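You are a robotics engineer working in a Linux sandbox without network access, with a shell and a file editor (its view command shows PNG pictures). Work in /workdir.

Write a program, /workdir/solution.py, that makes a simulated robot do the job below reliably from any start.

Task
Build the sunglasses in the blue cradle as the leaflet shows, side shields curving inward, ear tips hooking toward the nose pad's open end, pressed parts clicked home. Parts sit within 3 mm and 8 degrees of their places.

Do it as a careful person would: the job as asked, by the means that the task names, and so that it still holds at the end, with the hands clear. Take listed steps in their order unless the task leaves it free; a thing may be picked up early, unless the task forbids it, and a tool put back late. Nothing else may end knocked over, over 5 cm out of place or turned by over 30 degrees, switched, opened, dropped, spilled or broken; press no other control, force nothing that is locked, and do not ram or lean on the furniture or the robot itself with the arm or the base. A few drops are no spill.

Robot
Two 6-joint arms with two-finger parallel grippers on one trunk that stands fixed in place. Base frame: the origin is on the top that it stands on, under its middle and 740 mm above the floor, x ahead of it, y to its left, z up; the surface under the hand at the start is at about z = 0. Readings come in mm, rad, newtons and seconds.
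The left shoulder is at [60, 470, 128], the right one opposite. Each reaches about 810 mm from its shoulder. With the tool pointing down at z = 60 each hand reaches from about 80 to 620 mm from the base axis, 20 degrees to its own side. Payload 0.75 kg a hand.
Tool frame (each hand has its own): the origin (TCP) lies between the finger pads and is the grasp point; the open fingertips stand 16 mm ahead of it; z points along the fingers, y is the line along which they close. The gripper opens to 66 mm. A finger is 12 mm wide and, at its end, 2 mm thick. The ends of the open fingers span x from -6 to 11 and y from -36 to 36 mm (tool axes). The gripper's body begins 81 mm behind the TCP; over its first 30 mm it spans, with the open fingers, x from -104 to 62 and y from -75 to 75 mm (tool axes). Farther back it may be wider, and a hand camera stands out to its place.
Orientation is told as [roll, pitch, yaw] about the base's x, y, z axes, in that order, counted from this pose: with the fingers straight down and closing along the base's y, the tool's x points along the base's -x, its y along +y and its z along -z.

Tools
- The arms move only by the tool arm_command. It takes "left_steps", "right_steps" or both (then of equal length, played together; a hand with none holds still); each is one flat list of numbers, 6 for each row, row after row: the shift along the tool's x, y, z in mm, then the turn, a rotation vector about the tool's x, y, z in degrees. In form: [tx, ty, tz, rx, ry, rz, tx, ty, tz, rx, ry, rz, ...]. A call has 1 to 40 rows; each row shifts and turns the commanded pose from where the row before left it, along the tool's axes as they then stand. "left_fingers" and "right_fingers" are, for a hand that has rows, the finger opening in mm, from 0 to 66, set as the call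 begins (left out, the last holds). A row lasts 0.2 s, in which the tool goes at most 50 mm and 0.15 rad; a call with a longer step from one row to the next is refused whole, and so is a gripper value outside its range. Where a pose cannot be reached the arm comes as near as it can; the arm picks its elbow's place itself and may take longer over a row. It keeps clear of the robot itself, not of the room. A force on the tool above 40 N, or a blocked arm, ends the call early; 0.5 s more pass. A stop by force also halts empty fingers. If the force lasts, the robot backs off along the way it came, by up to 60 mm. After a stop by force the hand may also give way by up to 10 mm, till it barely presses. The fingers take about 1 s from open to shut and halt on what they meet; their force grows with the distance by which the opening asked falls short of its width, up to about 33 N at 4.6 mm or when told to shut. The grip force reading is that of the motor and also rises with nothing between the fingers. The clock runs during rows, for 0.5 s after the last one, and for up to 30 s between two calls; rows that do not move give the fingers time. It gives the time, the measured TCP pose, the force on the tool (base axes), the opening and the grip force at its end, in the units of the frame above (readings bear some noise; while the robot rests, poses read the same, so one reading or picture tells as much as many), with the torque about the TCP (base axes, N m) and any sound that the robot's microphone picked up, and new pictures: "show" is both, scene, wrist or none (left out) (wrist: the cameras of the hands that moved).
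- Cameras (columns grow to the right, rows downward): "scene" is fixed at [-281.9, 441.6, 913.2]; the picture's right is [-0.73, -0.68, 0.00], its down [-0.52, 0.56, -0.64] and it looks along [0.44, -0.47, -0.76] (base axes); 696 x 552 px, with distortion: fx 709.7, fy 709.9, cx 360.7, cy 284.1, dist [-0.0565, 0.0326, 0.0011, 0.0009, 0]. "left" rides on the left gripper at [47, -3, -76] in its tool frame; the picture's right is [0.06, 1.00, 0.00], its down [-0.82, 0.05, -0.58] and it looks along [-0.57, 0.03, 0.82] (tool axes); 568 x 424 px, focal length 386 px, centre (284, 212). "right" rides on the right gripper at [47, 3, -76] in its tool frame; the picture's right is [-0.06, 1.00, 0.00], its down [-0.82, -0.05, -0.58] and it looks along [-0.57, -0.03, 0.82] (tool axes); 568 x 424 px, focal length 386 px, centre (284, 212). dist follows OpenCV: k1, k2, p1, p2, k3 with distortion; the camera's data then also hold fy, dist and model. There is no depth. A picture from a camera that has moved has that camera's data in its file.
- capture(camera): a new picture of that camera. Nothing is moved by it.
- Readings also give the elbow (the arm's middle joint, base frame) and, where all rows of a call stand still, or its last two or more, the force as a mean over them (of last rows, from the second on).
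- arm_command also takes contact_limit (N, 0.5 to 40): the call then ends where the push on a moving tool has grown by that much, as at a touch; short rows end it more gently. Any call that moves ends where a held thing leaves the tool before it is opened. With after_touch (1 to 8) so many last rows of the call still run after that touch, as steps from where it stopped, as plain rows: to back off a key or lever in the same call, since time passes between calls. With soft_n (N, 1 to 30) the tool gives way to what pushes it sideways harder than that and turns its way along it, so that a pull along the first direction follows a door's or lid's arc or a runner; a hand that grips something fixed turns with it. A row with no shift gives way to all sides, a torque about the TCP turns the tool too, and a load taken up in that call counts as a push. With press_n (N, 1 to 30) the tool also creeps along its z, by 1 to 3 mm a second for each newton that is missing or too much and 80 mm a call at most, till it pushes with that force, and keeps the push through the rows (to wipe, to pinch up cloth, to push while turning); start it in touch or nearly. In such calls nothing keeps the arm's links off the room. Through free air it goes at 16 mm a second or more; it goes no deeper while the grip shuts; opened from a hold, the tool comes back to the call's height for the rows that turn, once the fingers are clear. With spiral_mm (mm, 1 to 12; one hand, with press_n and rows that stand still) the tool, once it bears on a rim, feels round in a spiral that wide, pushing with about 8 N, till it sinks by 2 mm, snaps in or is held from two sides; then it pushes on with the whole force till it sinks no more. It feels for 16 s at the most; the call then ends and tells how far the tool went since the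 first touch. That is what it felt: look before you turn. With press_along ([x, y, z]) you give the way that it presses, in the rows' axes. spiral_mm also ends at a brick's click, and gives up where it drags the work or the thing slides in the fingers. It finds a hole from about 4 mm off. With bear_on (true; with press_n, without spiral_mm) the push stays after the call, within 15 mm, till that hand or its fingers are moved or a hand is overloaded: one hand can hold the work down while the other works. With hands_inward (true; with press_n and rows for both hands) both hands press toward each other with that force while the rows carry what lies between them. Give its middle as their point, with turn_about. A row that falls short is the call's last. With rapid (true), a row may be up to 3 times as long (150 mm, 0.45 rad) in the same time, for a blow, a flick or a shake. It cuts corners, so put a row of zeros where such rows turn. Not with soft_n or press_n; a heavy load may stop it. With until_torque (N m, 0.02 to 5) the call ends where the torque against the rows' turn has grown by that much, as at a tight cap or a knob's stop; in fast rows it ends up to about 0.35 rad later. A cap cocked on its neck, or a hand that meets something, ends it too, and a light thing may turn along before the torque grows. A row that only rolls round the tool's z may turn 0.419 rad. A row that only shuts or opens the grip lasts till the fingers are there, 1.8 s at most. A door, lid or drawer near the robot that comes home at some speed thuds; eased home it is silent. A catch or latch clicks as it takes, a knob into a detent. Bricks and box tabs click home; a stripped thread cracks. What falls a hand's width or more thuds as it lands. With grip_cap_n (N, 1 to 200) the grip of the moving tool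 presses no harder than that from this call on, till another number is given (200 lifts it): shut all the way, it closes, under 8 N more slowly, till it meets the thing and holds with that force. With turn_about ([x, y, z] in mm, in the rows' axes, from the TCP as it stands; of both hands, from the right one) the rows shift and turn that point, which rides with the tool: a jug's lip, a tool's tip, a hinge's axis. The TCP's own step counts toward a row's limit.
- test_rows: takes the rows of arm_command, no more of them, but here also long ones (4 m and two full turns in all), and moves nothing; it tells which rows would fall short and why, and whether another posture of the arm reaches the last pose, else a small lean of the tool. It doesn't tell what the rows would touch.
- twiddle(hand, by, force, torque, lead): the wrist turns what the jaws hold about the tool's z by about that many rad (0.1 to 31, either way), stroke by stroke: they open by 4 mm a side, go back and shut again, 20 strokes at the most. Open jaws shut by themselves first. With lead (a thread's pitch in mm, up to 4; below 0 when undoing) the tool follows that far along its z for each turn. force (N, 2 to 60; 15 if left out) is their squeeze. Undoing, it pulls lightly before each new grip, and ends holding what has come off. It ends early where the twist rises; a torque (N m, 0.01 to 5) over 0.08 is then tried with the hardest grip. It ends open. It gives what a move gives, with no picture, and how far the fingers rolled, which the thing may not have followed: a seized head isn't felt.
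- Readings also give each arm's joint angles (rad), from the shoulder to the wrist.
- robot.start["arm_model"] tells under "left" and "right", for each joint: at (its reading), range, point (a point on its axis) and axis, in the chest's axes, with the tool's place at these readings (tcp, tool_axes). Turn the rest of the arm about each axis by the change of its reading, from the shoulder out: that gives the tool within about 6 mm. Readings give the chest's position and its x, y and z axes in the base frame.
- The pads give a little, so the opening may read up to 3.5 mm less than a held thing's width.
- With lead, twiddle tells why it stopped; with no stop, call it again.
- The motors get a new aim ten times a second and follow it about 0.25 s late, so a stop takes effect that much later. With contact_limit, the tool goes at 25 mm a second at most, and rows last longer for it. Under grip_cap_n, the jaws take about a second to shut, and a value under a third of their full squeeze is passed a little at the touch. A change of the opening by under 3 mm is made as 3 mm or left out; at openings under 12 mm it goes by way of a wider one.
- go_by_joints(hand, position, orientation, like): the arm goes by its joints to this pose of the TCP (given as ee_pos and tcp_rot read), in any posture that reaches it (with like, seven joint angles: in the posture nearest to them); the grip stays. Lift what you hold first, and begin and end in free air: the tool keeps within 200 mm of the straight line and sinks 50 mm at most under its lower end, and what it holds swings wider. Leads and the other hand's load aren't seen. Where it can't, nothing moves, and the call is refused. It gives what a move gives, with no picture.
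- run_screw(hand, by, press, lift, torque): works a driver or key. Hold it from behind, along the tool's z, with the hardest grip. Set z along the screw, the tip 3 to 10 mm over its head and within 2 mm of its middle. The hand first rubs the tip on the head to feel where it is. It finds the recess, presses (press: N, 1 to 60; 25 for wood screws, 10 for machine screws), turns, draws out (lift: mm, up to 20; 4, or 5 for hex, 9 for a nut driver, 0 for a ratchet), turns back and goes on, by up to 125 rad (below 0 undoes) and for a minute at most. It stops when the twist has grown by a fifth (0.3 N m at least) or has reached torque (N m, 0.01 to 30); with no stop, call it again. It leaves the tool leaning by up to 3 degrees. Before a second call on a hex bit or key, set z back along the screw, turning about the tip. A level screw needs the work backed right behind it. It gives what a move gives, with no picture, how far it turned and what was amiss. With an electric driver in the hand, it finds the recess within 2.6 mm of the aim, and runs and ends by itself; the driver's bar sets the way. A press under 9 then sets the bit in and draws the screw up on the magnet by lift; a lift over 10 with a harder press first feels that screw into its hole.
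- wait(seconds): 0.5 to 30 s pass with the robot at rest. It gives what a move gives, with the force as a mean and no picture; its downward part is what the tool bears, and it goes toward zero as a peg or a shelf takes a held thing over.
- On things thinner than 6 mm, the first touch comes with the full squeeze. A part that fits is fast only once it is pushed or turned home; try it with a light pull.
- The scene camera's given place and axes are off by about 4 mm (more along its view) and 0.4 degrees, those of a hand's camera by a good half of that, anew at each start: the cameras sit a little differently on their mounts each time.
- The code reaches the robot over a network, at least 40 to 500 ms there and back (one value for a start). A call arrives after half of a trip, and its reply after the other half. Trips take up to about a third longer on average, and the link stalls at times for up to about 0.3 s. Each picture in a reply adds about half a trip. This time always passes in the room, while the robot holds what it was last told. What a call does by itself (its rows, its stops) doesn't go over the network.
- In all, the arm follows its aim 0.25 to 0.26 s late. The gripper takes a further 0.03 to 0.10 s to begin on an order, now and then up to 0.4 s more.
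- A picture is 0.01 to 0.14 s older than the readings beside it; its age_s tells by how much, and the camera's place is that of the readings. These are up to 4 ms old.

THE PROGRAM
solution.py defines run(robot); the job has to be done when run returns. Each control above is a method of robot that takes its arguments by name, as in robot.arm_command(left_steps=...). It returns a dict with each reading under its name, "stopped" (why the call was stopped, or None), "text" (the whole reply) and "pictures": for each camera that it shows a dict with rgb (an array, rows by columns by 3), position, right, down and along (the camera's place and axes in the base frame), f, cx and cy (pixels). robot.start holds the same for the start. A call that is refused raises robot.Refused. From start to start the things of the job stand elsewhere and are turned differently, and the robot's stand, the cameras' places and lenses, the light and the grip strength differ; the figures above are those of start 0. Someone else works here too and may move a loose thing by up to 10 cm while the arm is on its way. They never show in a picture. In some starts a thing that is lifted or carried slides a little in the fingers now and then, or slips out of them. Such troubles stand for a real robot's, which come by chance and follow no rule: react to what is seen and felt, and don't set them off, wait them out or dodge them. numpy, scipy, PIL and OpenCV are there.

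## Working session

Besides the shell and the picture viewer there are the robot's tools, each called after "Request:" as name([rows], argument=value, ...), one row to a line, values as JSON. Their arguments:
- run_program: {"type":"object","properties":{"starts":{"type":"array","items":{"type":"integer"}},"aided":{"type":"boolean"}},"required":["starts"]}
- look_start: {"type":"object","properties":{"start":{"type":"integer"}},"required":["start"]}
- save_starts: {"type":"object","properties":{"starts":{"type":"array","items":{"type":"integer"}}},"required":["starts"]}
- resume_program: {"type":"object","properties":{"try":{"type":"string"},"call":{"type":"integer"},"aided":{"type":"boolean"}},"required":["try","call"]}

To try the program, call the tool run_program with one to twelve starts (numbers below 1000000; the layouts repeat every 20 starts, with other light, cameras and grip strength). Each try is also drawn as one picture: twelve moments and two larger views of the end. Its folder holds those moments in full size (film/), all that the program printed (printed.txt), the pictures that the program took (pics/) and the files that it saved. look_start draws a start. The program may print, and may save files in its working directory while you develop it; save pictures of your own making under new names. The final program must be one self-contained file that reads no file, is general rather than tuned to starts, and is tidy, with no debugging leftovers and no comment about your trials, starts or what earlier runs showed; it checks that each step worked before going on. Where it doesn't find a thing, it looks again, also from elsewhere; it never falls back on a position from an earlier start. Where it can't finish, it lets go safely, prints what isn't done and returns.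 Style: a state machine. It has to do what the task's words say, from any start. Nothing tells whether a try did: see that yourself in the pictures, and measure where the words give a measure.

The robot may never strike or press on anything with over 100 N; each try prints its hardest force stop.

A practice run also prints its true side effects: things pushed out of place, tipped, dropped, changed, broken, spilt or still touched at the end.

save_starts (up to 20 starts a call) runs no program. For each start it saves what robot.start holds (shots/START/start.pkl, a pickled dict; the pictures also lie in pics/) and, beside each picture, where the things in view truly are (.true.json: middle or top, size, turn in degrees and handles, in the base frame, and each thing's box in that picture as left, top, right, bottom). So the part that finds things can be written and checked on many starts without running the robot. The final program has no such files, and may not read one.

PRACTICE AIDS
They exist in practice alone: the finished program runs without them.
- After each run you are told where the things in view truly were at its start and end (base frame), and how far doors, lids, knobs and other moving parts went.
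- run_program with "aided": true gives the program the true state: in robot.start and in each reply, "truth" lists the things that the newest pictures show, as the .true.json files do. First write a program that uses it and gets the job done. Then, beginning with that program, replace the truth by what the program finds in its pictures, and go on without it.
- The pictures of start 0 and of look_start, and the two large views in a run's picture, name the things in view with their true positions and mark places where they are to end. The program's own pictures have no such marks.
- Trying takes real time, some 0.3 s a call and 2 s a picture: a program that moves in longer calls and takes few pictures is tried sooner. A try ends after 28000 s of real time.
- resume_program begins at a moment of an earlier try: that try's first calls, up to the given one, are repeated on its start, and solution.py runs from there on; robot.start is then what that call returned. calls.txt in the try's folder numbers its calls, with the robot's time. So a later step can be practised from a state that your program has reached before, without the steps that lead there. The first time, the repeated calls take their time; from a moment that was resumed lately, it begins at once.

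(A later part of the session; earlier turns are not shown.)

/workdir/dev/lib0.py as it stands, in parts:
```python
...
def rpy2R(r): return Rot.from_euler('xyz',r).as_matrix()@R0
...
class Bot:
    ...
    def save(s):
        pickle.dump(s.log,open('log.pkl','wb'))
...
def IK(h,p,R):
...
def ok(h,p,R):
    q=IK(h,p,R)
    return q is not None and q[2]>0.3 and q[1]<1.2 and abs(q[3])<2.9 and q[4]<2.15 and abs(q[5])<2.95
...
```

Request:
run_program(starts=[0], aided=true)

```text
start 0: the program ran to its end; ended at 122 s after 101 calls; force stops 0; side effects: none; picture: runs/006_start0/film.png
truly, at the start (base frame, mm): black side shield middle [132.0, 35.0, 20.0], turned 50.0 degrees; black side shield middle [261.0, 64.0, 20.0], turned 47.0 degrees; brown lens middle [120.0, 100.0, 23.0], turned -90.0 degrees; red temple arm middle [230.0, -163.0, 59.0], turned -90.0 degrees; yellow ear tip middle [222.0, 175.0, 39.0], turned -90.0 degrees; brown lens middle [120.0, -160.0, 23.0], turned -90.0 degrees; blue temple arm middle [230.0, 107.0, 59.0], turned -90.0 degrees; green ear tip middle [222.0, -235.0, 39.0], turned -90.0 degrees; orange nose pad middle [265.0, 193.0, 14.0], turned -91.0 degrees; white frame front middle [195.0, -30.0, 24.0], turned -90.0 degrees; sunglasses board middle [175.0, -30.0, 17.0], turned -90.0 degrees; sunglasses leaflet middle [514.0, -69.0, 133.0], turned -79.0 degrees
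truly, at the end (base frame, mm): black side shield middle [132.0, 35.0, 20.0], turned 50.0 degrees; black side shield middle [261.0, 64.0, 20.0], turned 47.0 degrees; brown lens middle [120.0, 100.0, 23.0], turned -90.0 degrees; red temple arm middle [230.0, -163.0, 59.0], turned -90.0 degrees; yellow ear tip middle [222.0, 175.0, 39.0], turned -90.0 degrees; brown lens middle [120.0, -160.0, 23.0], turned -90.0 degrees; blue temple arm middle [230.0, 107.0, 59.0], turned -90.0 degrees; green ear tip middle [222.0, -235.0, 39.0], turned -90.0 degrees; orange nose pad middle [265.0, 193.0, 14.0], turned -91.0 degrees; white frame front middle [195.0, -30.0, 24.0], turned -90.0 degrees; sunglasses board middle [175.0, -30.0, 17.0], turned -90.0 degrees; sunglasses leaflet middle [514.0, -69.0, 133.0], turned -79.0 degrees
 right cmd [200 -90 170] err [-1.2  0.4 -3. ] rot err [-0.63  0.23  0.  ] F [5.6, 13.4, 3.9] gap 65.9 stop None t 1.8
```

```bash
cd /workdir; cat > /tmp/t.py <<'EOF'
import sys; sys.path.insert(0,'dev')
from lib0 import *
np.set_printoptions(precision=1,suppress=True,linewidth=170,formatter={'float':lambda v:f'{v:5.1f}'})
D=pickle.load(open(sys.argv[1],'rb'))
h='right'
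for tag,(p,R),r in D:
    q=IK(h,r[h+'_ee_pos'],rpy2R(r[h+'_tcp_rot']))
    print(tag,np.array(r[h+'_ee_pos'])-p,(q-IK(h,p,R))*1000,np.array(r[h+'_force']), r['time_s'])
EOF
python3 /tmp/t.py runs/006_start0/fric.pkl
```

```text
wait [ -1.2   0.3  -2.9] [  3.0   8.8  -2.2  -0.0   5.1   3.0] [  5.6  12.6   2.0] 3.1
wait [ -1.2   0.2  -2.9] [  3.0   8.5  -1.8  -0.0   5.0   2.9] [  4.3  11.3   1.7] 4.3
wait [ -1.3   0.1  -2.8] [  3.1   8.0  -1.4  -0.0   5.2   3.1] [  4.6  11.3   1.3] 5.5
wait [ -1.3   0.0  -2.7] [  3.0   7.6  -1.3  -0.0   5.4   3.0] [  3.7  10.4   1.3] 6.8
wait [ -1.3   0.0  -2.6] [  3.0   7.6  -1.5  -0.0   5.7   3.0] [  4.9   9.4   0.3] 8.1
wait [ -1.4  -0.1  -2.5] [  3.2   7.1  -1.2  -0.0   5.8   3.1] [  3.9   9.1   0.6] 9.4
wait [ -1.5   0.1  -2.3] [  3.2   6.3  -0.8   0.7   4.3   3.1] [  3.8   9.2   0.8] 10.6
wait [ -1.5   0.1  -2.2] [  3.2   6.2  -1.0   0.7   4.7   3.1] [  3.0   8.9   0.6] 11.9
zero [ -1.5   0.1  -2.1] [  3.2   6.2  -1.3   0.7   5.0   3.1] [  2.8   8.0   0.6] 12.8
zero [ -1.5   0.0  -2.1] [  4.1   5.4  -0.3  -1.2   4.0   4.2] [  2.9   8.4  -0.3] 13.8
zero [ -1.5   0.0  -2.0] [  4.1   5.3  -0.5  -1.2   4.3   4.2] [  2.9   7.6   0.5] 14.8
zero [ -1.6   0.0  -1.9] [  4.3   5.2  -0.6  -1.2   4.6   4.5] [  3.0   7.0  -1.0] 15.7
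zero [ -1.6   0.0  -1.8] [  4.3   5.1  -0.9  -1.2   4.9   4.5] [  3.0   5.5   1.1] 16.7
zero [ -1.5  -0.3  -1.8] [  3.5   3.1   1.9  -0.5   2.3   3.6] [  2.6   6.2   0.4] 17.7
zero [ -1.5  -0.3  -1.7] [  3.5   3.0   1.6  -0.5   2.6   3.6] [  2.5   5.8   0.5] 18.6
zero [ -1.5  -0.3  -1.7] [  3.5   3.0   1.6  -0.5   2.6   3.6] [  2.1   5.9   0.3] 19.6
zero [ -1.5  -0.3  -1.6] [  3.5   3.0   1.4  -0.5   2.9   3.6] [  2.1   6.0   0.2] 20.6
zero [ -1.5  -0.3  -1.5] [  3.5   2.9   1.1  -0.5   3.3   3.6] [  1.8   5.9   0.8] 21.6
tiny [ -1.5  -0.3  -1.3] [  3.5   2.8   0.7  -0.5   3.7   3.6] [  2.9   4.8   0.6] 22.5
tiny [ -1.5  -0.3  -1.2] [  3.5   2.8   0.3  -0.5   4.2   3.6] [  1.3   2.6  -1.6] 23.4
tiny [ -1.5  -0.3  -1.1] [  3.1   1.5   1.8   0.2   2.0   3.1] [  1.4   4.4   1.3] 24.4
tiny [ -1.3  -0.5  -0.9] [  3.4   0.5   2.3  -1.7   1.8   3.7] [  2.0   6.6   2.1] 25.4
tiny [ -1.1   0.0  -0.8] [  3.1   1.0   1.5  -1.0   0.3   3.2] [  2.5   6.9   2.7] 26.4
tiny [ -1.1  -0.1  -0.9] [  3.0   0.7   2.0  -1.0   0.1   3.1] [  2.5   6.0   3.4] 27.3
tiny [ -1.1  -0.1  -0.8] [  3.0   0.7   1.9  -1.0   0.2   3.1] [  1.3   5.3   2.0] 28.3
tiny [ -1.1  -0.2  -0.8] [  2.9   0.4   2.2  -1.0   0.3   3.0] [  1.4   5.1   2.4] 29.5
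tiny [ -1.1  -0.2  -0.7] [  2.9   0.4   2.0  -1.0   0.4   3.0] [  1.8   5.0   1.2] 30.4
tiny [ -1.1  -0.2  -0.7] [  2.9   0.3   1.9  -1.0   0.6   3.0] [  1.0   0.3  -0.2] 31.4
half [ -0.9   0.2   0.5] [  3.5   0.1  -1.9  -2.6   2.9   3.9] [  0.5   2.4   2.3] 32.4
half [ -0.8   0.4   0.5] [  3.1  -0.4  -1.2  -1.9   0.9   3.4] [  2.1   7.0   3.4] 33.3
half [ -0.8   0.3   1.4] [  3.0  -1.2  -3.1  -1.9   3.6   3.3] [  1.7   6.7   2.6] 34.3
half [ -0.7   0.1   1.5] [  2.5  -2.4  -1.8  -1.6   2.6   2.7] [  2.2   6.7   2.8] 35.3
half [ -0.9  -0.1   1.5] [  2.9  -2.6  -1.5  -1.9   3.4   3.2] [  2.5   6.6   3.7] 36.2
half [ -0.7  -0.4   1.1] [  2.2  -3.1   0.5  -1.9   1.9   2.5] [  2.5   7.2   4.0] 37.2
half [ -0.7  -0.3   2.0] [  2.3  -3.3  -2.3  -1.9   4.9   2.6] [  0.8   5.1   3.4] 38.2
half [ -0.3  -0.4   2.5] [  1.1  -4.1  -2.9  -1.6   5.3   1.4] [  1.9   4.9   4.8] 39.1
half [ -0.4  -0.4   1.6] [  1.3  -3.7  -0.4  -1.6   2.4   1.6] [  1.1   5.0   4.2] 40.1
half [ -0.6  -0.7   1.3] [  2.1  -6.3   4.3  -2.8  -2.1   2.6] [  1.5   4.9   4.1] 41.0
half [ -0.5  -0.7   2.1] [  1.9  -6.7   2.1  -2.8   0.4   2.4] [  0.0   1.6   2.8] 42.0
half [ -0.4   0.1   2.9] [  1.7  -7.1  -0.1  -1.4  -0.8   1.9] [  1.4   3.1   3.3] 43.0
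half [ -0.6  -0.1   2.3] [  2.0  -7.6   2.6  -1.4  -3.0   2.2] [  1.8   2.9   4.1] 43.9
half [ -0.6  -0.2   3.1] [  1.8  -7.0  -1.0  -1.1   2.2   2.0] [ -1.1  -0.2   3.4] 44.9
half [ -0.4  -0.3   2.7] [  0.9  -8.0   1.9  -0.4  -1.4   0.9] [  1.1   3.7   4.5] 45.9
half [ -0.5  -0.4   3.4] [  1.0  -8.9   0.7  -0.4   0.6   1.1] [  0.9   3.2   3.7] 46.8
slow [  0.0  -0.8   3.8] [ -0.1  -8.7  -1.0  -1.1   3.9   0.1] [  0.9   2.2   4.4] 49.2
slow [  0.1  -0.6   5.0] [  0.4 -10.5  -2.6  -2.3   4.8   0.8] [  0.5   3.2   4.7] 51.5
slow [  0.1  -0.5   5.5] [ -0.1 -12.4  -1.6  -1.3   2.9   0.2] [  2.1   1.1   5.1] 53.9
slow [  0.1  -0.4   6.3] [  0.0 -12.8  -3.9  -1.3   5.5   0.3] [  1.1   0.2   4.9] 56.2
slow [  0.0  -0.6   7.4] [  0.3 -13.8  -6.3  -1.6   9.9   0.6] [ -0.2   1.5   4.2] 58.6
slow [  0.1  -0.1   6.4] [  0.8 -10.3  -7.6  -2.3   9.6   1.3] [ -0.6  -1.6   3.0] 61.0
slow [  0.3   0.3   7.4] [  0.3 -10.9 -10.2  -1.6  10.9   0.7] [  0.6   1.2   5.5] 63.3
slow [  0.2  -0.1   6.9] [  0.2 -12.0  -7.0  -1.6   8.8   0.6] [  0.4   2.7   3.6] 65.7
hold [  0.4   0.2   8.1] [  0.0 -11.9 -11.2  -1.6  13.0   0.4] [  0.2  -1.1   4.1] 67.8
hold [  0.6   1.1   8.0] [  0.9 -10.7 -12.6  -2.9  10.5   1.6] [  0.6   1.0   5.3] 70.0
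hold [  0.4   1.1   8.7] [  1.4 -11.6 -13.7  -2.9  12.6   2.1] [  0.1   2.0   4.1] 72.2
hold [  0.2   1.0   8.5] [  1.0 -11.1 -13.8  -1.3  13.8   1.3] [  0.3   1.3   3.8] 74.4
hold [  0.2   0.6   8.8] [  0.7 -12.7 -12.6  -1.3  14.2   1.0] [  1.0   0.6   4.6] 76.5
hold [ -0.5   0.5   8.5] [  2.2 -13.7 -10.2  -1.3  12.8   4.5] [  0.3   0.8   4.5] 78.7
hold [ -0.6   0.2   8.8] [  2.2 -15.1  -9.3  -1.3  13.3   4.5] [  1.6   1.5   4.7] 80.9
hold [ -0.6   0.2   9.0] [  3.1 -15.9  -9.0  -3.3  13.0   4.0] [  0.5   0.7   5.0] 83.0
contact [ -0.4   0.7   9.0] [  3.1 -14.3 -11.1  -3.3  13.7   4.0] [  0.6   1.0   3.8] 84.0
contact [ -0.2   1.1   8.7] [  1.8 -13.0 -12.0  -1.0  12.9   2.1] [  0.2   1.1   4.9] 85.0
contact [ -0.5   0.5   8.2] [  3.0 -15.2  -7.2  -2.9   9.6   3.8] [  0.4   1.4   4.9] 85.9
contact [ -0.6   0.1   8.2] [  2.7 -17.2  -4.4  -2.6   7.9   3.4] [  1.1   0.5   4.3] 86.9
contact [ -0.6   0.1   8.3] [  2.1 -15.8  -6.7  -1.3  11.4   2.5] [ -0.2   2.5   4.5] 87.9
contact [ -0.5   0.3   7.8] [  2.2 -14.2  -7.3  -1.7  11.3   2.7] [ -1.2  -1.0   3.9] 88.8
contact [ -0.4   0.5   8.7] [  2.0 -15.1  -9.1  -1.3  13.1   2.4] [ -0.2   1.7   4.9] 89.8
contact [ -0.4   0.1   7.7] [  1.6 -15.4  -5.2  -1.3   9.5   2.0] [  0.2   0.8   5.2] 90.8
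x [ -0.8   0.2   7.3] [  2.6 -15.1  -4.2  -1.3   8.2   3.1] [ -1.4   0.5   3.4] 91.7
x [ -0.7  -0.3   7.0] [  2.0 -16.1  -1.7  -1.3   6.7   2.4] [ -0.2   0.3   4.4] 92.7
x [ -1.1  -0.4   6.6] [  3.0 -15.8  -0.7  -1.7   6.3   3.5] [ -2.4  -6.3   0.6] 93.6
x [ -1.5  -0.4   6.5] [  3.9 -16.2   0.1  -1.7   5.8   4.4] [ -2.5  -5.0   0.4] 94.5
x [ -1.5  -0.7   5.4] [  4.3 -13.5   0.3  -3.1   6.8   5.3] [ -3.5  -8.2  -0.8] 95.7
x [ -1.6  -0.8   5.4] [  4.5 -13.9   0.9  -3.1   6.6   5.5] [ -2.3  -2.9   0.4] 96.7
x [ -0.4  -1.4   5.7] [  1.1 -14.7   0.9  -3.1   7.4   2.2] [ -2.5  -5.7   0.4] 97.6
x [ -0.8  -1.4   5.7] [  2.1 -15.1   1.5  -3.1   7.2   3.1] [ -2.7  -6.0   0.3] 98.6
x [ -1.3  -1.3   5.2] [  2.8 -14.6   2.6  -2.1   6.0   3.5] [ -5.0  -9.4  -0.8] 99.5
x [ -1.1  -1.1   5.0] [  3.0 -13.8   2.2  -3.1   5.2   4.0] [ -2.9  -7.2  -0.9] 100.5
x [ -0.6  -0.1   5.7] [  2.4 -12.3  -2.5  -2.3   6.5   3.1] [ -5.0  -9.6  -1.6] 101.4
x [ -0.1  -0.1   5.1] [  1.2 -11.1  -2.0  -2.3   4.8   1.9] [ -3.4  -9.8  -1.9] 102.4
x [ -0.3  -0.1   5.2] [  1.7 -11.4  -1.9  -2.3   5.0   2.4] [ -1.9  -5.3  -0.3] 103.3
x [ -0.4  -0.3   5.4] [  1.7 -12.3  -1.3  -2.3   5.3   2.4] [ -1.7  -4.3   1.3] 104.3
x [ -0.8  -0.3   5.4] [  2.6 -12.8  -0.7  -2.3   5.1   3.4] [ -3.0  -6.3  -0.5] 105.3
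x [ -0.9  -0.3   5.4] [  2.8 -12.9  -0.5  -2.3   5.1   3.6] [ -1.5  -5.2  -0.2] 106.2
y [ -0.9  -0.8   5.4] [  2.4 -14.3   1.6  -2.3   4.4   3.1] [ -4.3  -5.9  -0.7] 107.2
y [ -0.7  -1.5   5.3] [  1.3 -16.0   4.4  -2.3   3.3   2.0] [ -3.0  -6.4  -0.6] 108.2
y [ -0.7  -2.0   5.2] [  0.9 -17.4   6.6  -2.3   2.4   1.6] [ -3.2  -8.2  -1.3] 109.1
y [ -0.6  -2.4   5.2] [  0.3 -18.4   8.1  -2.3   1.9   1.0] [ -3.9  -8.4  -1.2] 110.1
y [ -0.2  -1.9   5.0] [ -0.2 -16.3   5.9  -2.3   2.1   0.6] [ -2.8 -10.6  -1.4] 111.0
y [ -0.2  -2.2   5.0] [ -0.4 -17.1   7.1  -2.3   1.7   0.3] [ -4.1  -9.5  -1.9] 112.0
y [  0.0  -2.3   4.5] [ -0.6 -15.5   6.6  -3.0   2.5   0.4] [ -4.0  -9.4  -1.0] 113.0
y [  0.0  -2.6   4.5] [ -0.9 -16.4   7.8  -3.0   2.1   0.1] [ -3.5  -8.8  -2.2] 113.9
y [  0.1  -3.0   4.6] [ -1.8 -18.7  10.8  -2.3  -0.5  -1.1] [ -2.7  -9.8  -1.8] 114.9
y [  0.2  -2.5   4.8] [ -1.2 -16.2   6.5  -3.0   3.2  -0.3] [ -3.3  -9.1  -1.6] 115.8
y [  0.6  -2.2   4.9] [ -1.9 -15.0   4.5  -3.0   4.0  -0.9] [ -3.6 -10.7  -2.3] 116.8
y [  0.7  -2.3   5.1] [ -2.2 -15.4   4.3  -3.0   4.6  -1.2] [ -4.4 -10.8  -2.2] 117.7
y [  0.9  -1.0   5.3] [ -1.5 -11.6  -1.8  -3.0   6.9  -0.5] [ -2.9 -11.1  -1.4] 118.7
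y [  1.0  -1.4   5.4] [ -2.1 -12.7  -0.5  -3.0   6.8  -1.1] [ -3.5 -10.3  -2.2] 119.6
y [  1.0  -1.8   5.4] [ -2.4 -13.9   1.2  -3.0   6.2  -1.5] [ -3.9  -8.7  -1.8] 120.6
y [  1.0  -2.2   5.5] [ -3.1 -16.3   4.4  -2.3   3.6  -2.4] [ -3.0  -9.6  -1.0] 121.5
```

```bash
cd /workdir; cat > dev/eng0.py <<'EOF'
import numpy as np, cv2, json
from scipy.spatial import ConvexHull
from scipy.spatial.transform import Rotation as Rot
from scipy.optimize import least_squares
from PIL import Image
COL={'white':(225,222,220),'cradle':(60,85,125),'mat':(170,170,172),'wood':(175,125,75),'black':(30,30,32),'finger':(50,50,54),
     'red':(205,55,55),'blue':(45,85,175),'green':(60,160,80),'yellow':(190,160,35),'orange':(200,95,30),'lens':(70,42,25),'table':(150,100,60)}
MAT=list(COL); COLS=np.array([COL[m] for m in MAT],float)
def T(R=None,p=(0,0,0)):
    M=np.eye(4); M[:3,3]=p
    if R is not None: M[:3,:3]=R
    return M
def inv(M): return T(M[:3,:3].T,-M[:3,:3].T@M[:3,3])
def ap(M,P): return np.asarray(P)@M[:3,:3].T+M[:3,3]
def ex(v): return T(Rot.from_rotvec(v[3:]).as_matrix(),v[:3])
def rect(x0,x1,y0,y1,z): return np.array([[x0,y0,z],[x1,y0,z],[x1,y1,z],[x0,y1,z]],float)
def loft(a,b,m,edges='abv'): return (np.vstack([a,b]),m,edges)
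def box(x0,x1,y0,y1,z0,z1,m,edges='abv'): return loft(rect(x0,x1,y0,y1,z0),rect(x0,x1,y0,y1,z1),m,edges)
def tube(o0,o1,i0,i1,m):
    """four walls between outer rectangles o0,o1 and inner ones i0,i1"""
    return [loft(np.array([o0[k],o0[(k+1)%4],i0[(k+1)%4],i0[k]]),np.array([o1[k],o1[(k+1)%4],i1[(k+1)%4],i1[k]]),m) for k in range(4)]
def ring(c,prof,m,n=24,ph=0):
    out=[]; prof=np.array(prof,float)
    for k in range(n):
        s=[np.c_[c[0]+prof[:,0]*np.cos(a),c[1]+prof[:,0]*np.sin(a),prof[:,1]] for a in (2*np.pi*(k+ph)/n,2*np.pi*(k+1+ph)/n)]
        out.append(loft(s[0],s[1],m,'v'))
    return out
def disc(c,r,z0,z1,m,n=32):
    a=np.arange(n)*2*np.pi/n
    return loft(*[np.c_[c[0]+r*np.cos(a),c[1]+r*np.sin(a),np.full(n,z)] for z in(z0,z1)],m,'ab')
class Shape:
    def __init__(s,solids,step=2.0):
        s.solids=solids; s.V=np.vstack([v for v,m,e in solids])
        s.planes=[];s.cen=[];s.rad=[];s.mat=[]; I=[];o=0
        for si,(v,m,e) in enumerate(solids):
            eq=ConvexHull(v).equations; s.planes.append(eq[np.unique(np.round(eq,5),axis=0,return_index=True)[1]])
            c=v.mean(0); s.cen.append(c); s.rad.append(np.linalg.norm(v-c,axis=1).max()); s.mat.append(MAT.index(m))
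            n=len(v)//2; E=[]
            if 'a' in e: E+=[(k,(k+1)%n) for k in range(n)]
            if 'b' in e: E+=[(n+k,n+(k+1)%n) for k in range(n)]
            if 'v' in e: E+=[(k,n+k) for k in range(n)]
            for i,j in E:
                L=np.linalg.norm(v[i]-v[j])
                if L<0.8: continue
                k=int(min(30,max(1,round(L/step))))
                I+=[(o+i,o+j,(t+.5)/k,si) for t in range(k)]
            o+=len(v)
        I=np.array(I).reshape(-1,4); s.i=I[:,0].astype(int); s.j=I[:,1].astype(int); s.t=I[:,2:3]; s.sid=I[:,3].astype(int)
        s.P=s.V[s.i]*(1-s.t)+s.V[s.j]*s.t; D=s.V[s.j]-s.V[s.i]; s.D=D/np.linalg.norm(D,axis=1,keepdims=True)
        s.cen=np.array(s.cen); s.rad=np.array(s.rad)
def cast(scene,d):
    """scene: list of (shape, pose in camera); d rays with z=1"""
    N=len(d); dep=np.full(N,1e4); obj=np.full(N,-1); mat=np.full(N,-1); nrm=np.zeros((N,3))
    u=d/np.linalg.norm(d,axis=1,keepdims=True)
    for k,(sh,M) in enumerate(scene):
        Mi=inv(M); o=Mi[:3,3]; dl=d@M[:3,:3]
        C=ap(M,sh.cen); near=(u@C.T)**2>=(C**2).sum(1)-sh.rad**2
        for si in np.nonzero(near.any(0))[0]:
            ix=np.nonzero(near[:,si])[0]; pl=sh.planes[si]
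            den=dl[ix]@pl[:,:3].T; den[np.abs(den)<1e-12]=1e-12; t=-(pl[:,:3]@o+pl[:,3])/den
            tin=np.where(den<0,t,-1e9); f=tin.argmax(1); t0=tin[np.arange(len(ix)),f]; t1=np.where(den>0,t,1e9).min(1)
            h=(t0<=t1)&(t0>0)&(t0<dep[ix]); ih=ix[h]
            dep[ih]=t0[h]; obj[ih]=k; mat[ih]=sh.mat[si]; nrm[ih]=pl[f[h],:3]@M[:3,:3].T
    return dep,obj,mat,nrm
class Pic:
    def __init__(s,rgb,d):
        s.rgb=rgb; s.img=cv2.GaussianBlur(rgb.astype(np.float32),(0,0),0.7); s.f=d['f']; s.c=np.array([d['cx'],d['cy']])-0.5
        R=np.array([d['right'],d['down'],d['along']]).T; U,_,Vt=np.linalg.svd(R); s.read=T(U@Vt,d['position'])
    def proj(s,P): return P[:,:2]/P[:,2:]*s.f+s.c
    def rays(s,uv): return np.c_[(np.asarray(uv)-s.c)/s.f,np.ones(len(uv))]
def load(f):
    return Pic(np.array(Image.open(f).convert('RGB')),json.load(open(f[:-4]+'.json')))
def edges(pic,scene,k,crease=True):
    sh,M=scene[k]; P=ap(M,sh.P); ok=P[:,2]>15
    uv=pic.proj(np.where(ok[:,None],P,1)); H,W=pic.img.shape[:2]
    ok&=(uv[:,0]>4)&(uv[:,0]<W-5)&(uv[:,1]>4)&(uv[:,1]<H-5)
    ix=np.nonzero(ok)[0]; P=P[ix]; uv=uv[ix]
    t=pic.proj(P+0.1*sh.D[ix]@M[:3,:3].T)-uv; L=np.linalg.norm(t,axis=1,keepdims=True); n=np.c_[-t[:,1],t[:,0]]/np.maximum(L,1e-9)
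    dep,obj,mat,nrm=cast(scene,pic.rays(np.vstack([uv-.3*n,uv+.3*n])))
    N=len(ix); dep=dep.reshape(2,N);obj=obj.reshape(2,N);mat=mat.reshape(2,N);nrm=nrm.reshape(2,N,3)
    own=((np.abs(dep-P[:,2])<1.2)&(obj==k)).any(0)&(dep.min(0)>P[:,2]-1.2)
    diff=mat[0]!=mat[1]; cr=((nrm[0]*nrm[1]).sum(1)<0.8)|(np.abs(dep[0]-dep[1])>3)
    keep=own&(diff|(cr&crease))&(L[:,0]>0.025*pic.f/P[:,2])
    ix,uv,n,mat=ix[keep],uv[keep],n[keep],mat[:,keep]
    _,o2,m2,_=cast(scene,pic.rays(np.vstack([uv-2*n,uv+2*n]))); m2=m2.reshape(2,-1)
    keep=(m2==mat).all(0)
    return ix[keep],uv[keep],n[keep],mat[:,keep]
def match(pic,uv,n,mat,R):
    s=np.arange(-R-1,R+1.01,.5); t=np.c_[n[:,1],-n[:,0]]
    pr=0
    for a in(-1,0,1):
        g=(uv[:,None]+s[None,:,None]*n[:,None]+a*t[:,None]).astype(np.float32)
        pr=pr+cv2.remap(pic.img,g[...,0],g[...,1],cv2.INTER_LINEAR,borderMode=cv2.BORDER_REPLICATE)/3
    G=pr[:,2:]-pr[:,:-2]; s=s[1:-1]
    dc=COLS[mat[1]]-COLS[mat[0]]; L=np.linalg.norm(dc,axis=1,keepdims=True); known=(L[:,0]>40)&(mat>=0).all(0)
    mag=np.linalg.norm(G,axis=2)
    cos=(G*(dc/np.maximum(L,1))[:,None]).sum(2)/np.maximum(mag,1e-6)
    sc=np.where(known[:,None],mag*(cos>0.3),mag)
    pk=np.zeros_like(sc,bool); pk[:,1:-1]=(mag[:,1:-1]>=mag[:,:-2])&(mag[:,1:-1]>mag[:,2:])
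    w=np.where(pk,np.sqrt(sc)*np.exp(-.5*(s/(0.8*R))**2),0); j=np.clip(w.argmax(1),1,len(s)-2); r=np.arange(len(uv))
    a,b,c=mag[r,j-1],mag[r,j],mag[r,j+1]
    off=s[j]+0.5*np.clip(0.5*(a-c)/np.minimum(a-2*b+c,-1e-6),-.5,.5)
    return off,np.where(w[r,j]>0,b,0)
def draw(pic,scene,sc=2,ks=None,rot=True):
    im=cv2.resize(pic.rgb,None,fx=sc,fy=sc,interpolation=cv2.INTER_CUBIC)
    for k in (ks if ks is not None else range(len(scene))):
        ix,uv,n,mat=edges(pic,scene,k)
        for p,m in zip(uv,mat.T):
            cv2.circle(im,tuple(int(v) for v in ((p+.5)*sc-.5)*16),int(16*0.9),(255,0,255) if m[0]!=m[1] else (0,255,0),-1,cv2.LINE_AA,4)
    return im[::-1,::-1].copy() if rot else im
def tile(ims,cols,out):
    h=max(i.shape[0] for i in ims); w=max(i.shape[1] for i in ims); rows=(len(ims)+cols-1)//cols
    W=np.zeros((h*rows,w*cols,3),np.uint8)
    for k,i in enumerate(ims): W[h*(k//cols):h*(k//cols)+i.shape[0],w*(k%cols):w*(k%cols)+i.shape[1]]=i
    Image.fromarray(W).save(out)
EOF
cat > dev/grid.py <<'EOF'
import sys
from PIL import Image, ImageDraw
# usage: grid.py out cols scale gamma file:x0,y0,x1,y1 ...   (unrotated, with pixel ticks)
out,cols,sc,gm=sys.argv[1],int(sys.argv[2]),float(sys.argv[3]),float(sys.argv[4])
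ims=[]
for a in sys.argv[5:]:
    f,b=a.split(':'); b=[int(v) for v in b.split(',')]
    im=Image.open(f).convert('RGB').crop(b).point(lambda v:255*(v/255)**gm)
    im=im.resize((int(im.width*sc),int(im.height*sc)),Image.BICUBIC); d=ImageDraw.Draw(im)
    for x in range((b[0]+19)//20*20,b[2],20):
        d.text(((x+.5-b[0])*sc+2,0),str(x),fill=(255,255,0))
        for y in range((b[1]+19)//20*20,b[3],20):
            u,v=(x+.5-b[0])*sc,(y+.5-b[1])*sc
            d.line([u-2,v,u+2,v],fill=(0,255,255)); d.line([u,v-2,u,v+2],fill=(0,255,255))
    for y in range((b[1]+19)//20*20,b[3],20): d.text((0,(y+.5-b[1])*sc),str(y),fill=(255,255,0))
    d.text((30,14),f.split('/')[-1],fill=(255,0,255))
    ims.append(im)
w=max(i.width for i in ims);h=max(i.height for i in ims)
rows=(len(ims)+cols-1)//cols
W=Image.new('RGB',(w*cols,h*rows))
for k,i in enumerate(ims): W.paste(i,(w*(k%cols),h*(k//cols)))
W.save(out)
EOF
cd runs/004_start0; python3 /workdir/dev/grid.py /tmp/a.png 2 5 1.6 pics/031_right.png:190,100,390,280 pics/034_right.png:210,130,410,280 pics/023_right.png:180,0,380,190 pics/015_right.png:130,150,330,290
```

```text
(no output)
```

View /tmp/a.png

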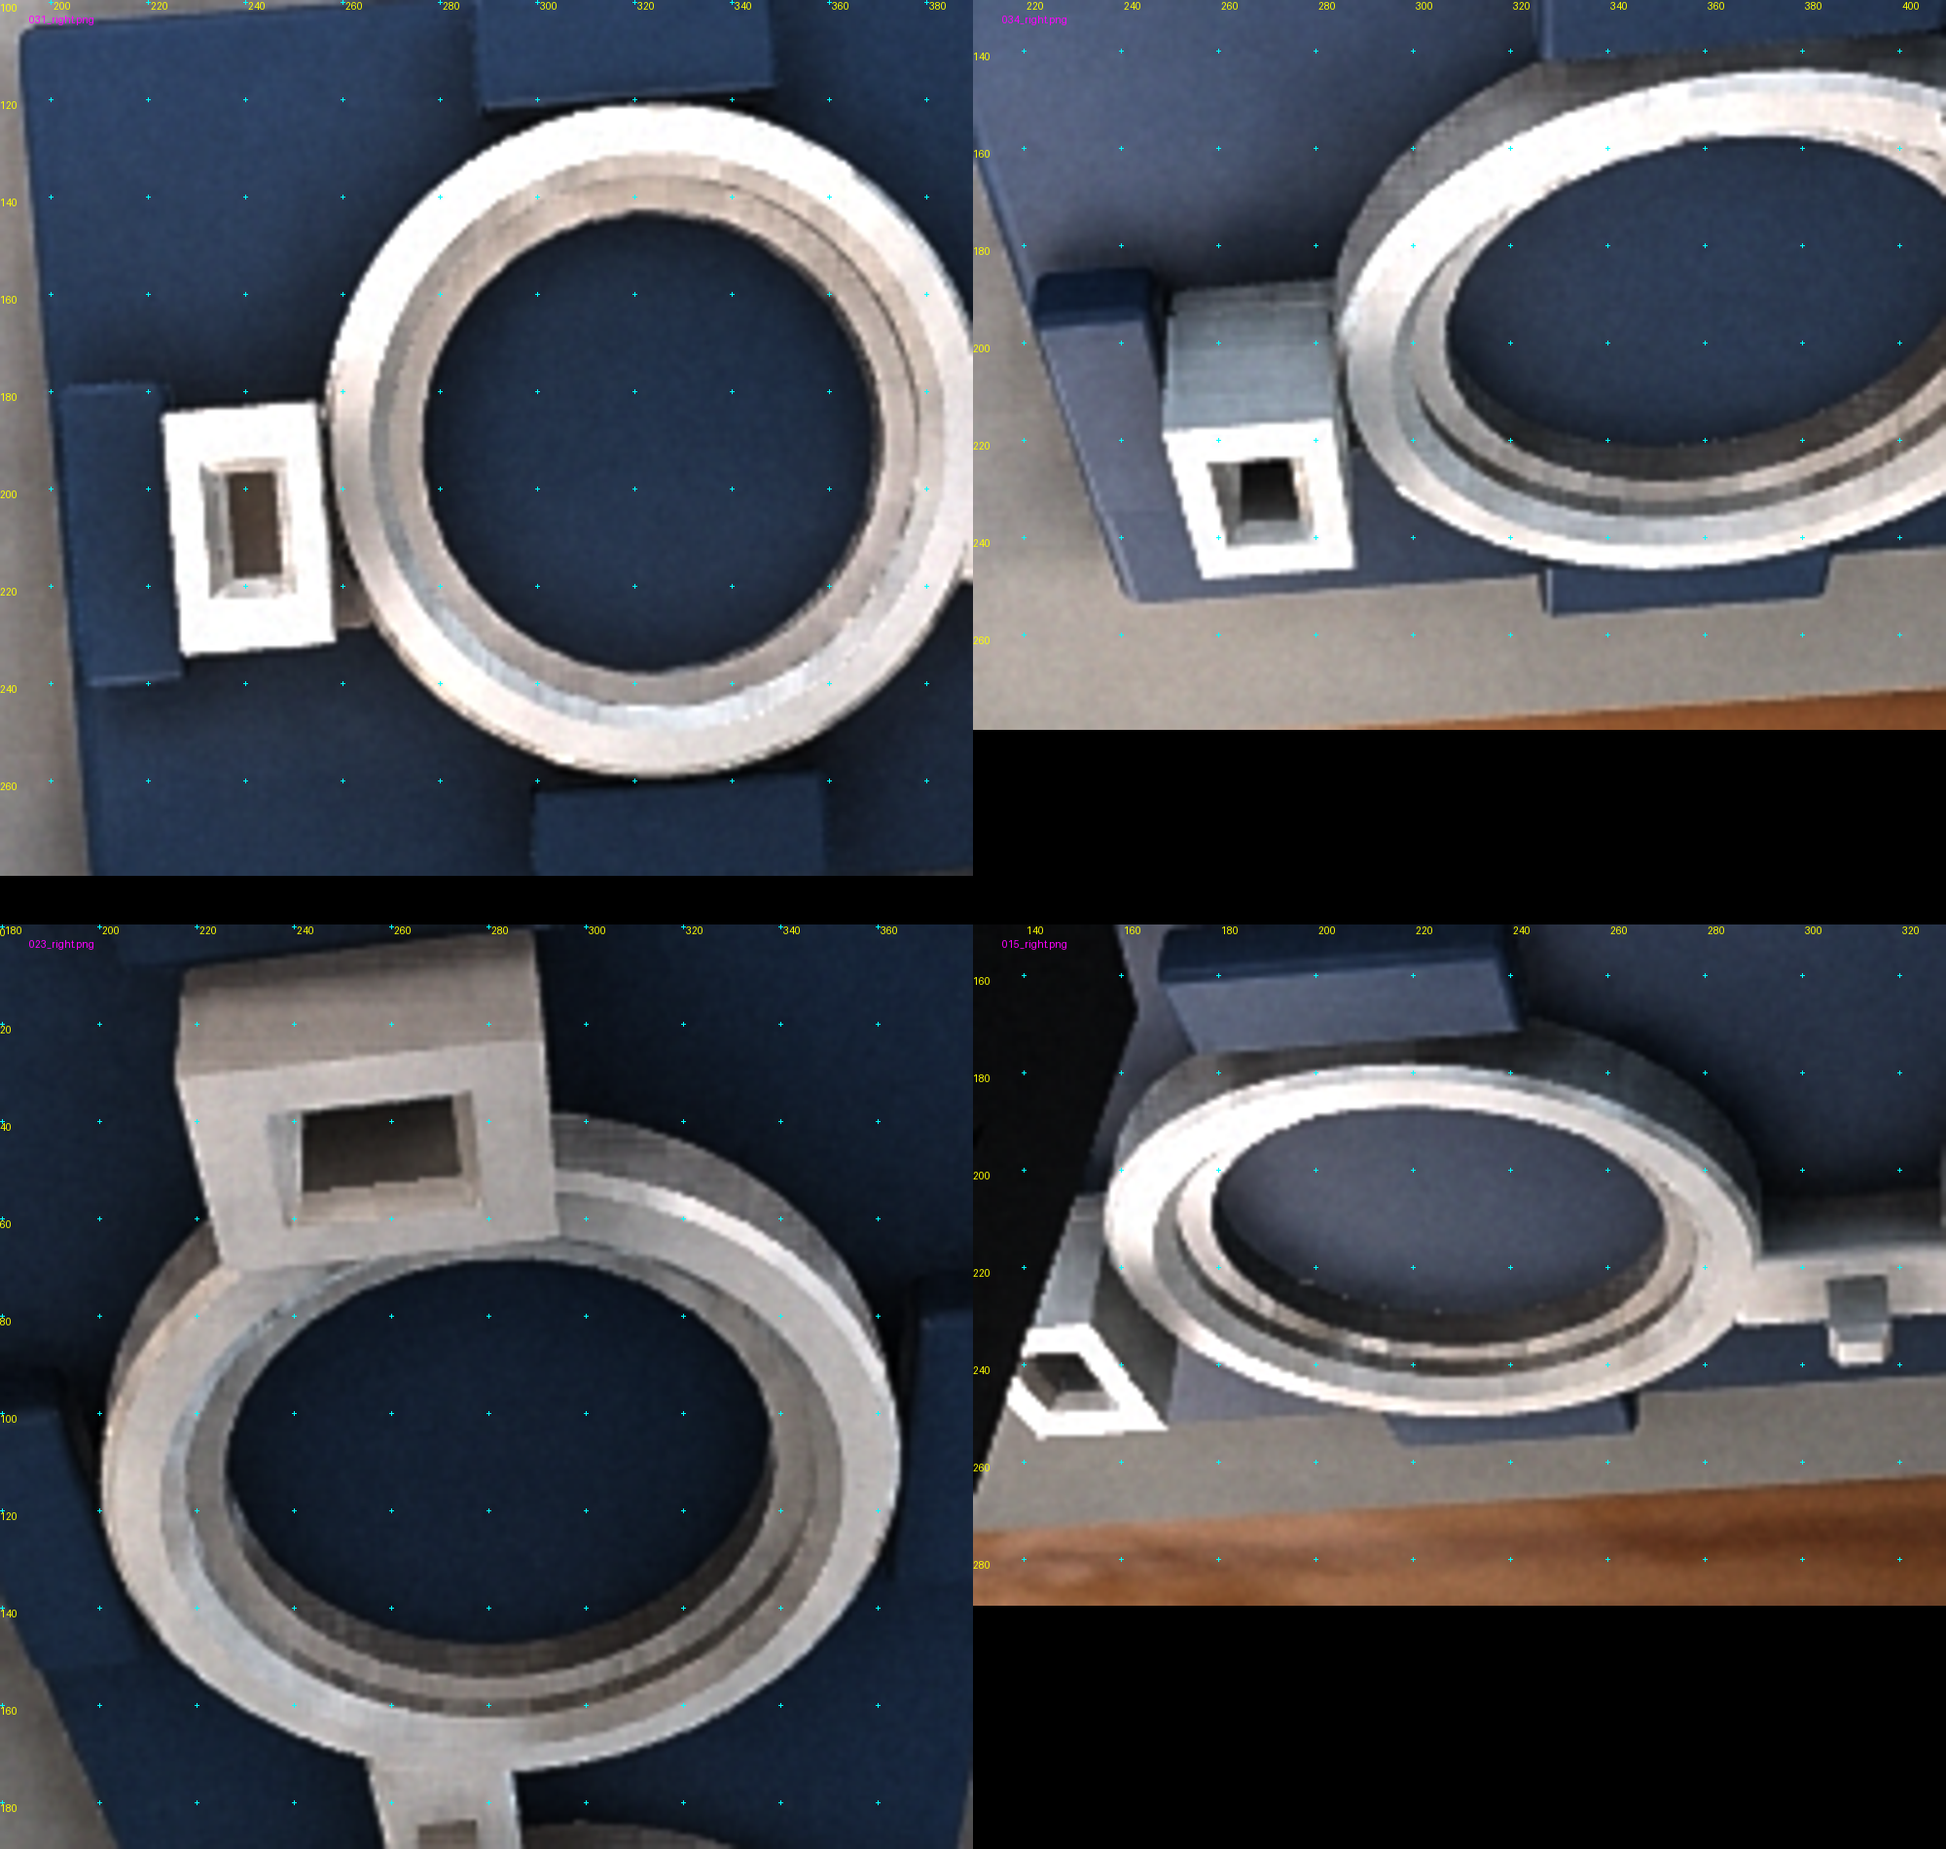

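```bash
cd /workdir/runs/005_start0; python3 /workdir/dev/grid.py /tmp/a.png 2 1.75 0.6 pics/115_right.png:0,0,568,424 pics/117_right.png:0,0,568,424 pics/119_right.png:0,0,568,424 pics/120_right.png:0,0,568,424; python3 /workdir/dev/grid.py /tmp/b.png 2 3.5 0.7 pics/126_left.png:140,160,420,424 pics/129_left.png:140,160,420,424
```

```text
(no output)
```

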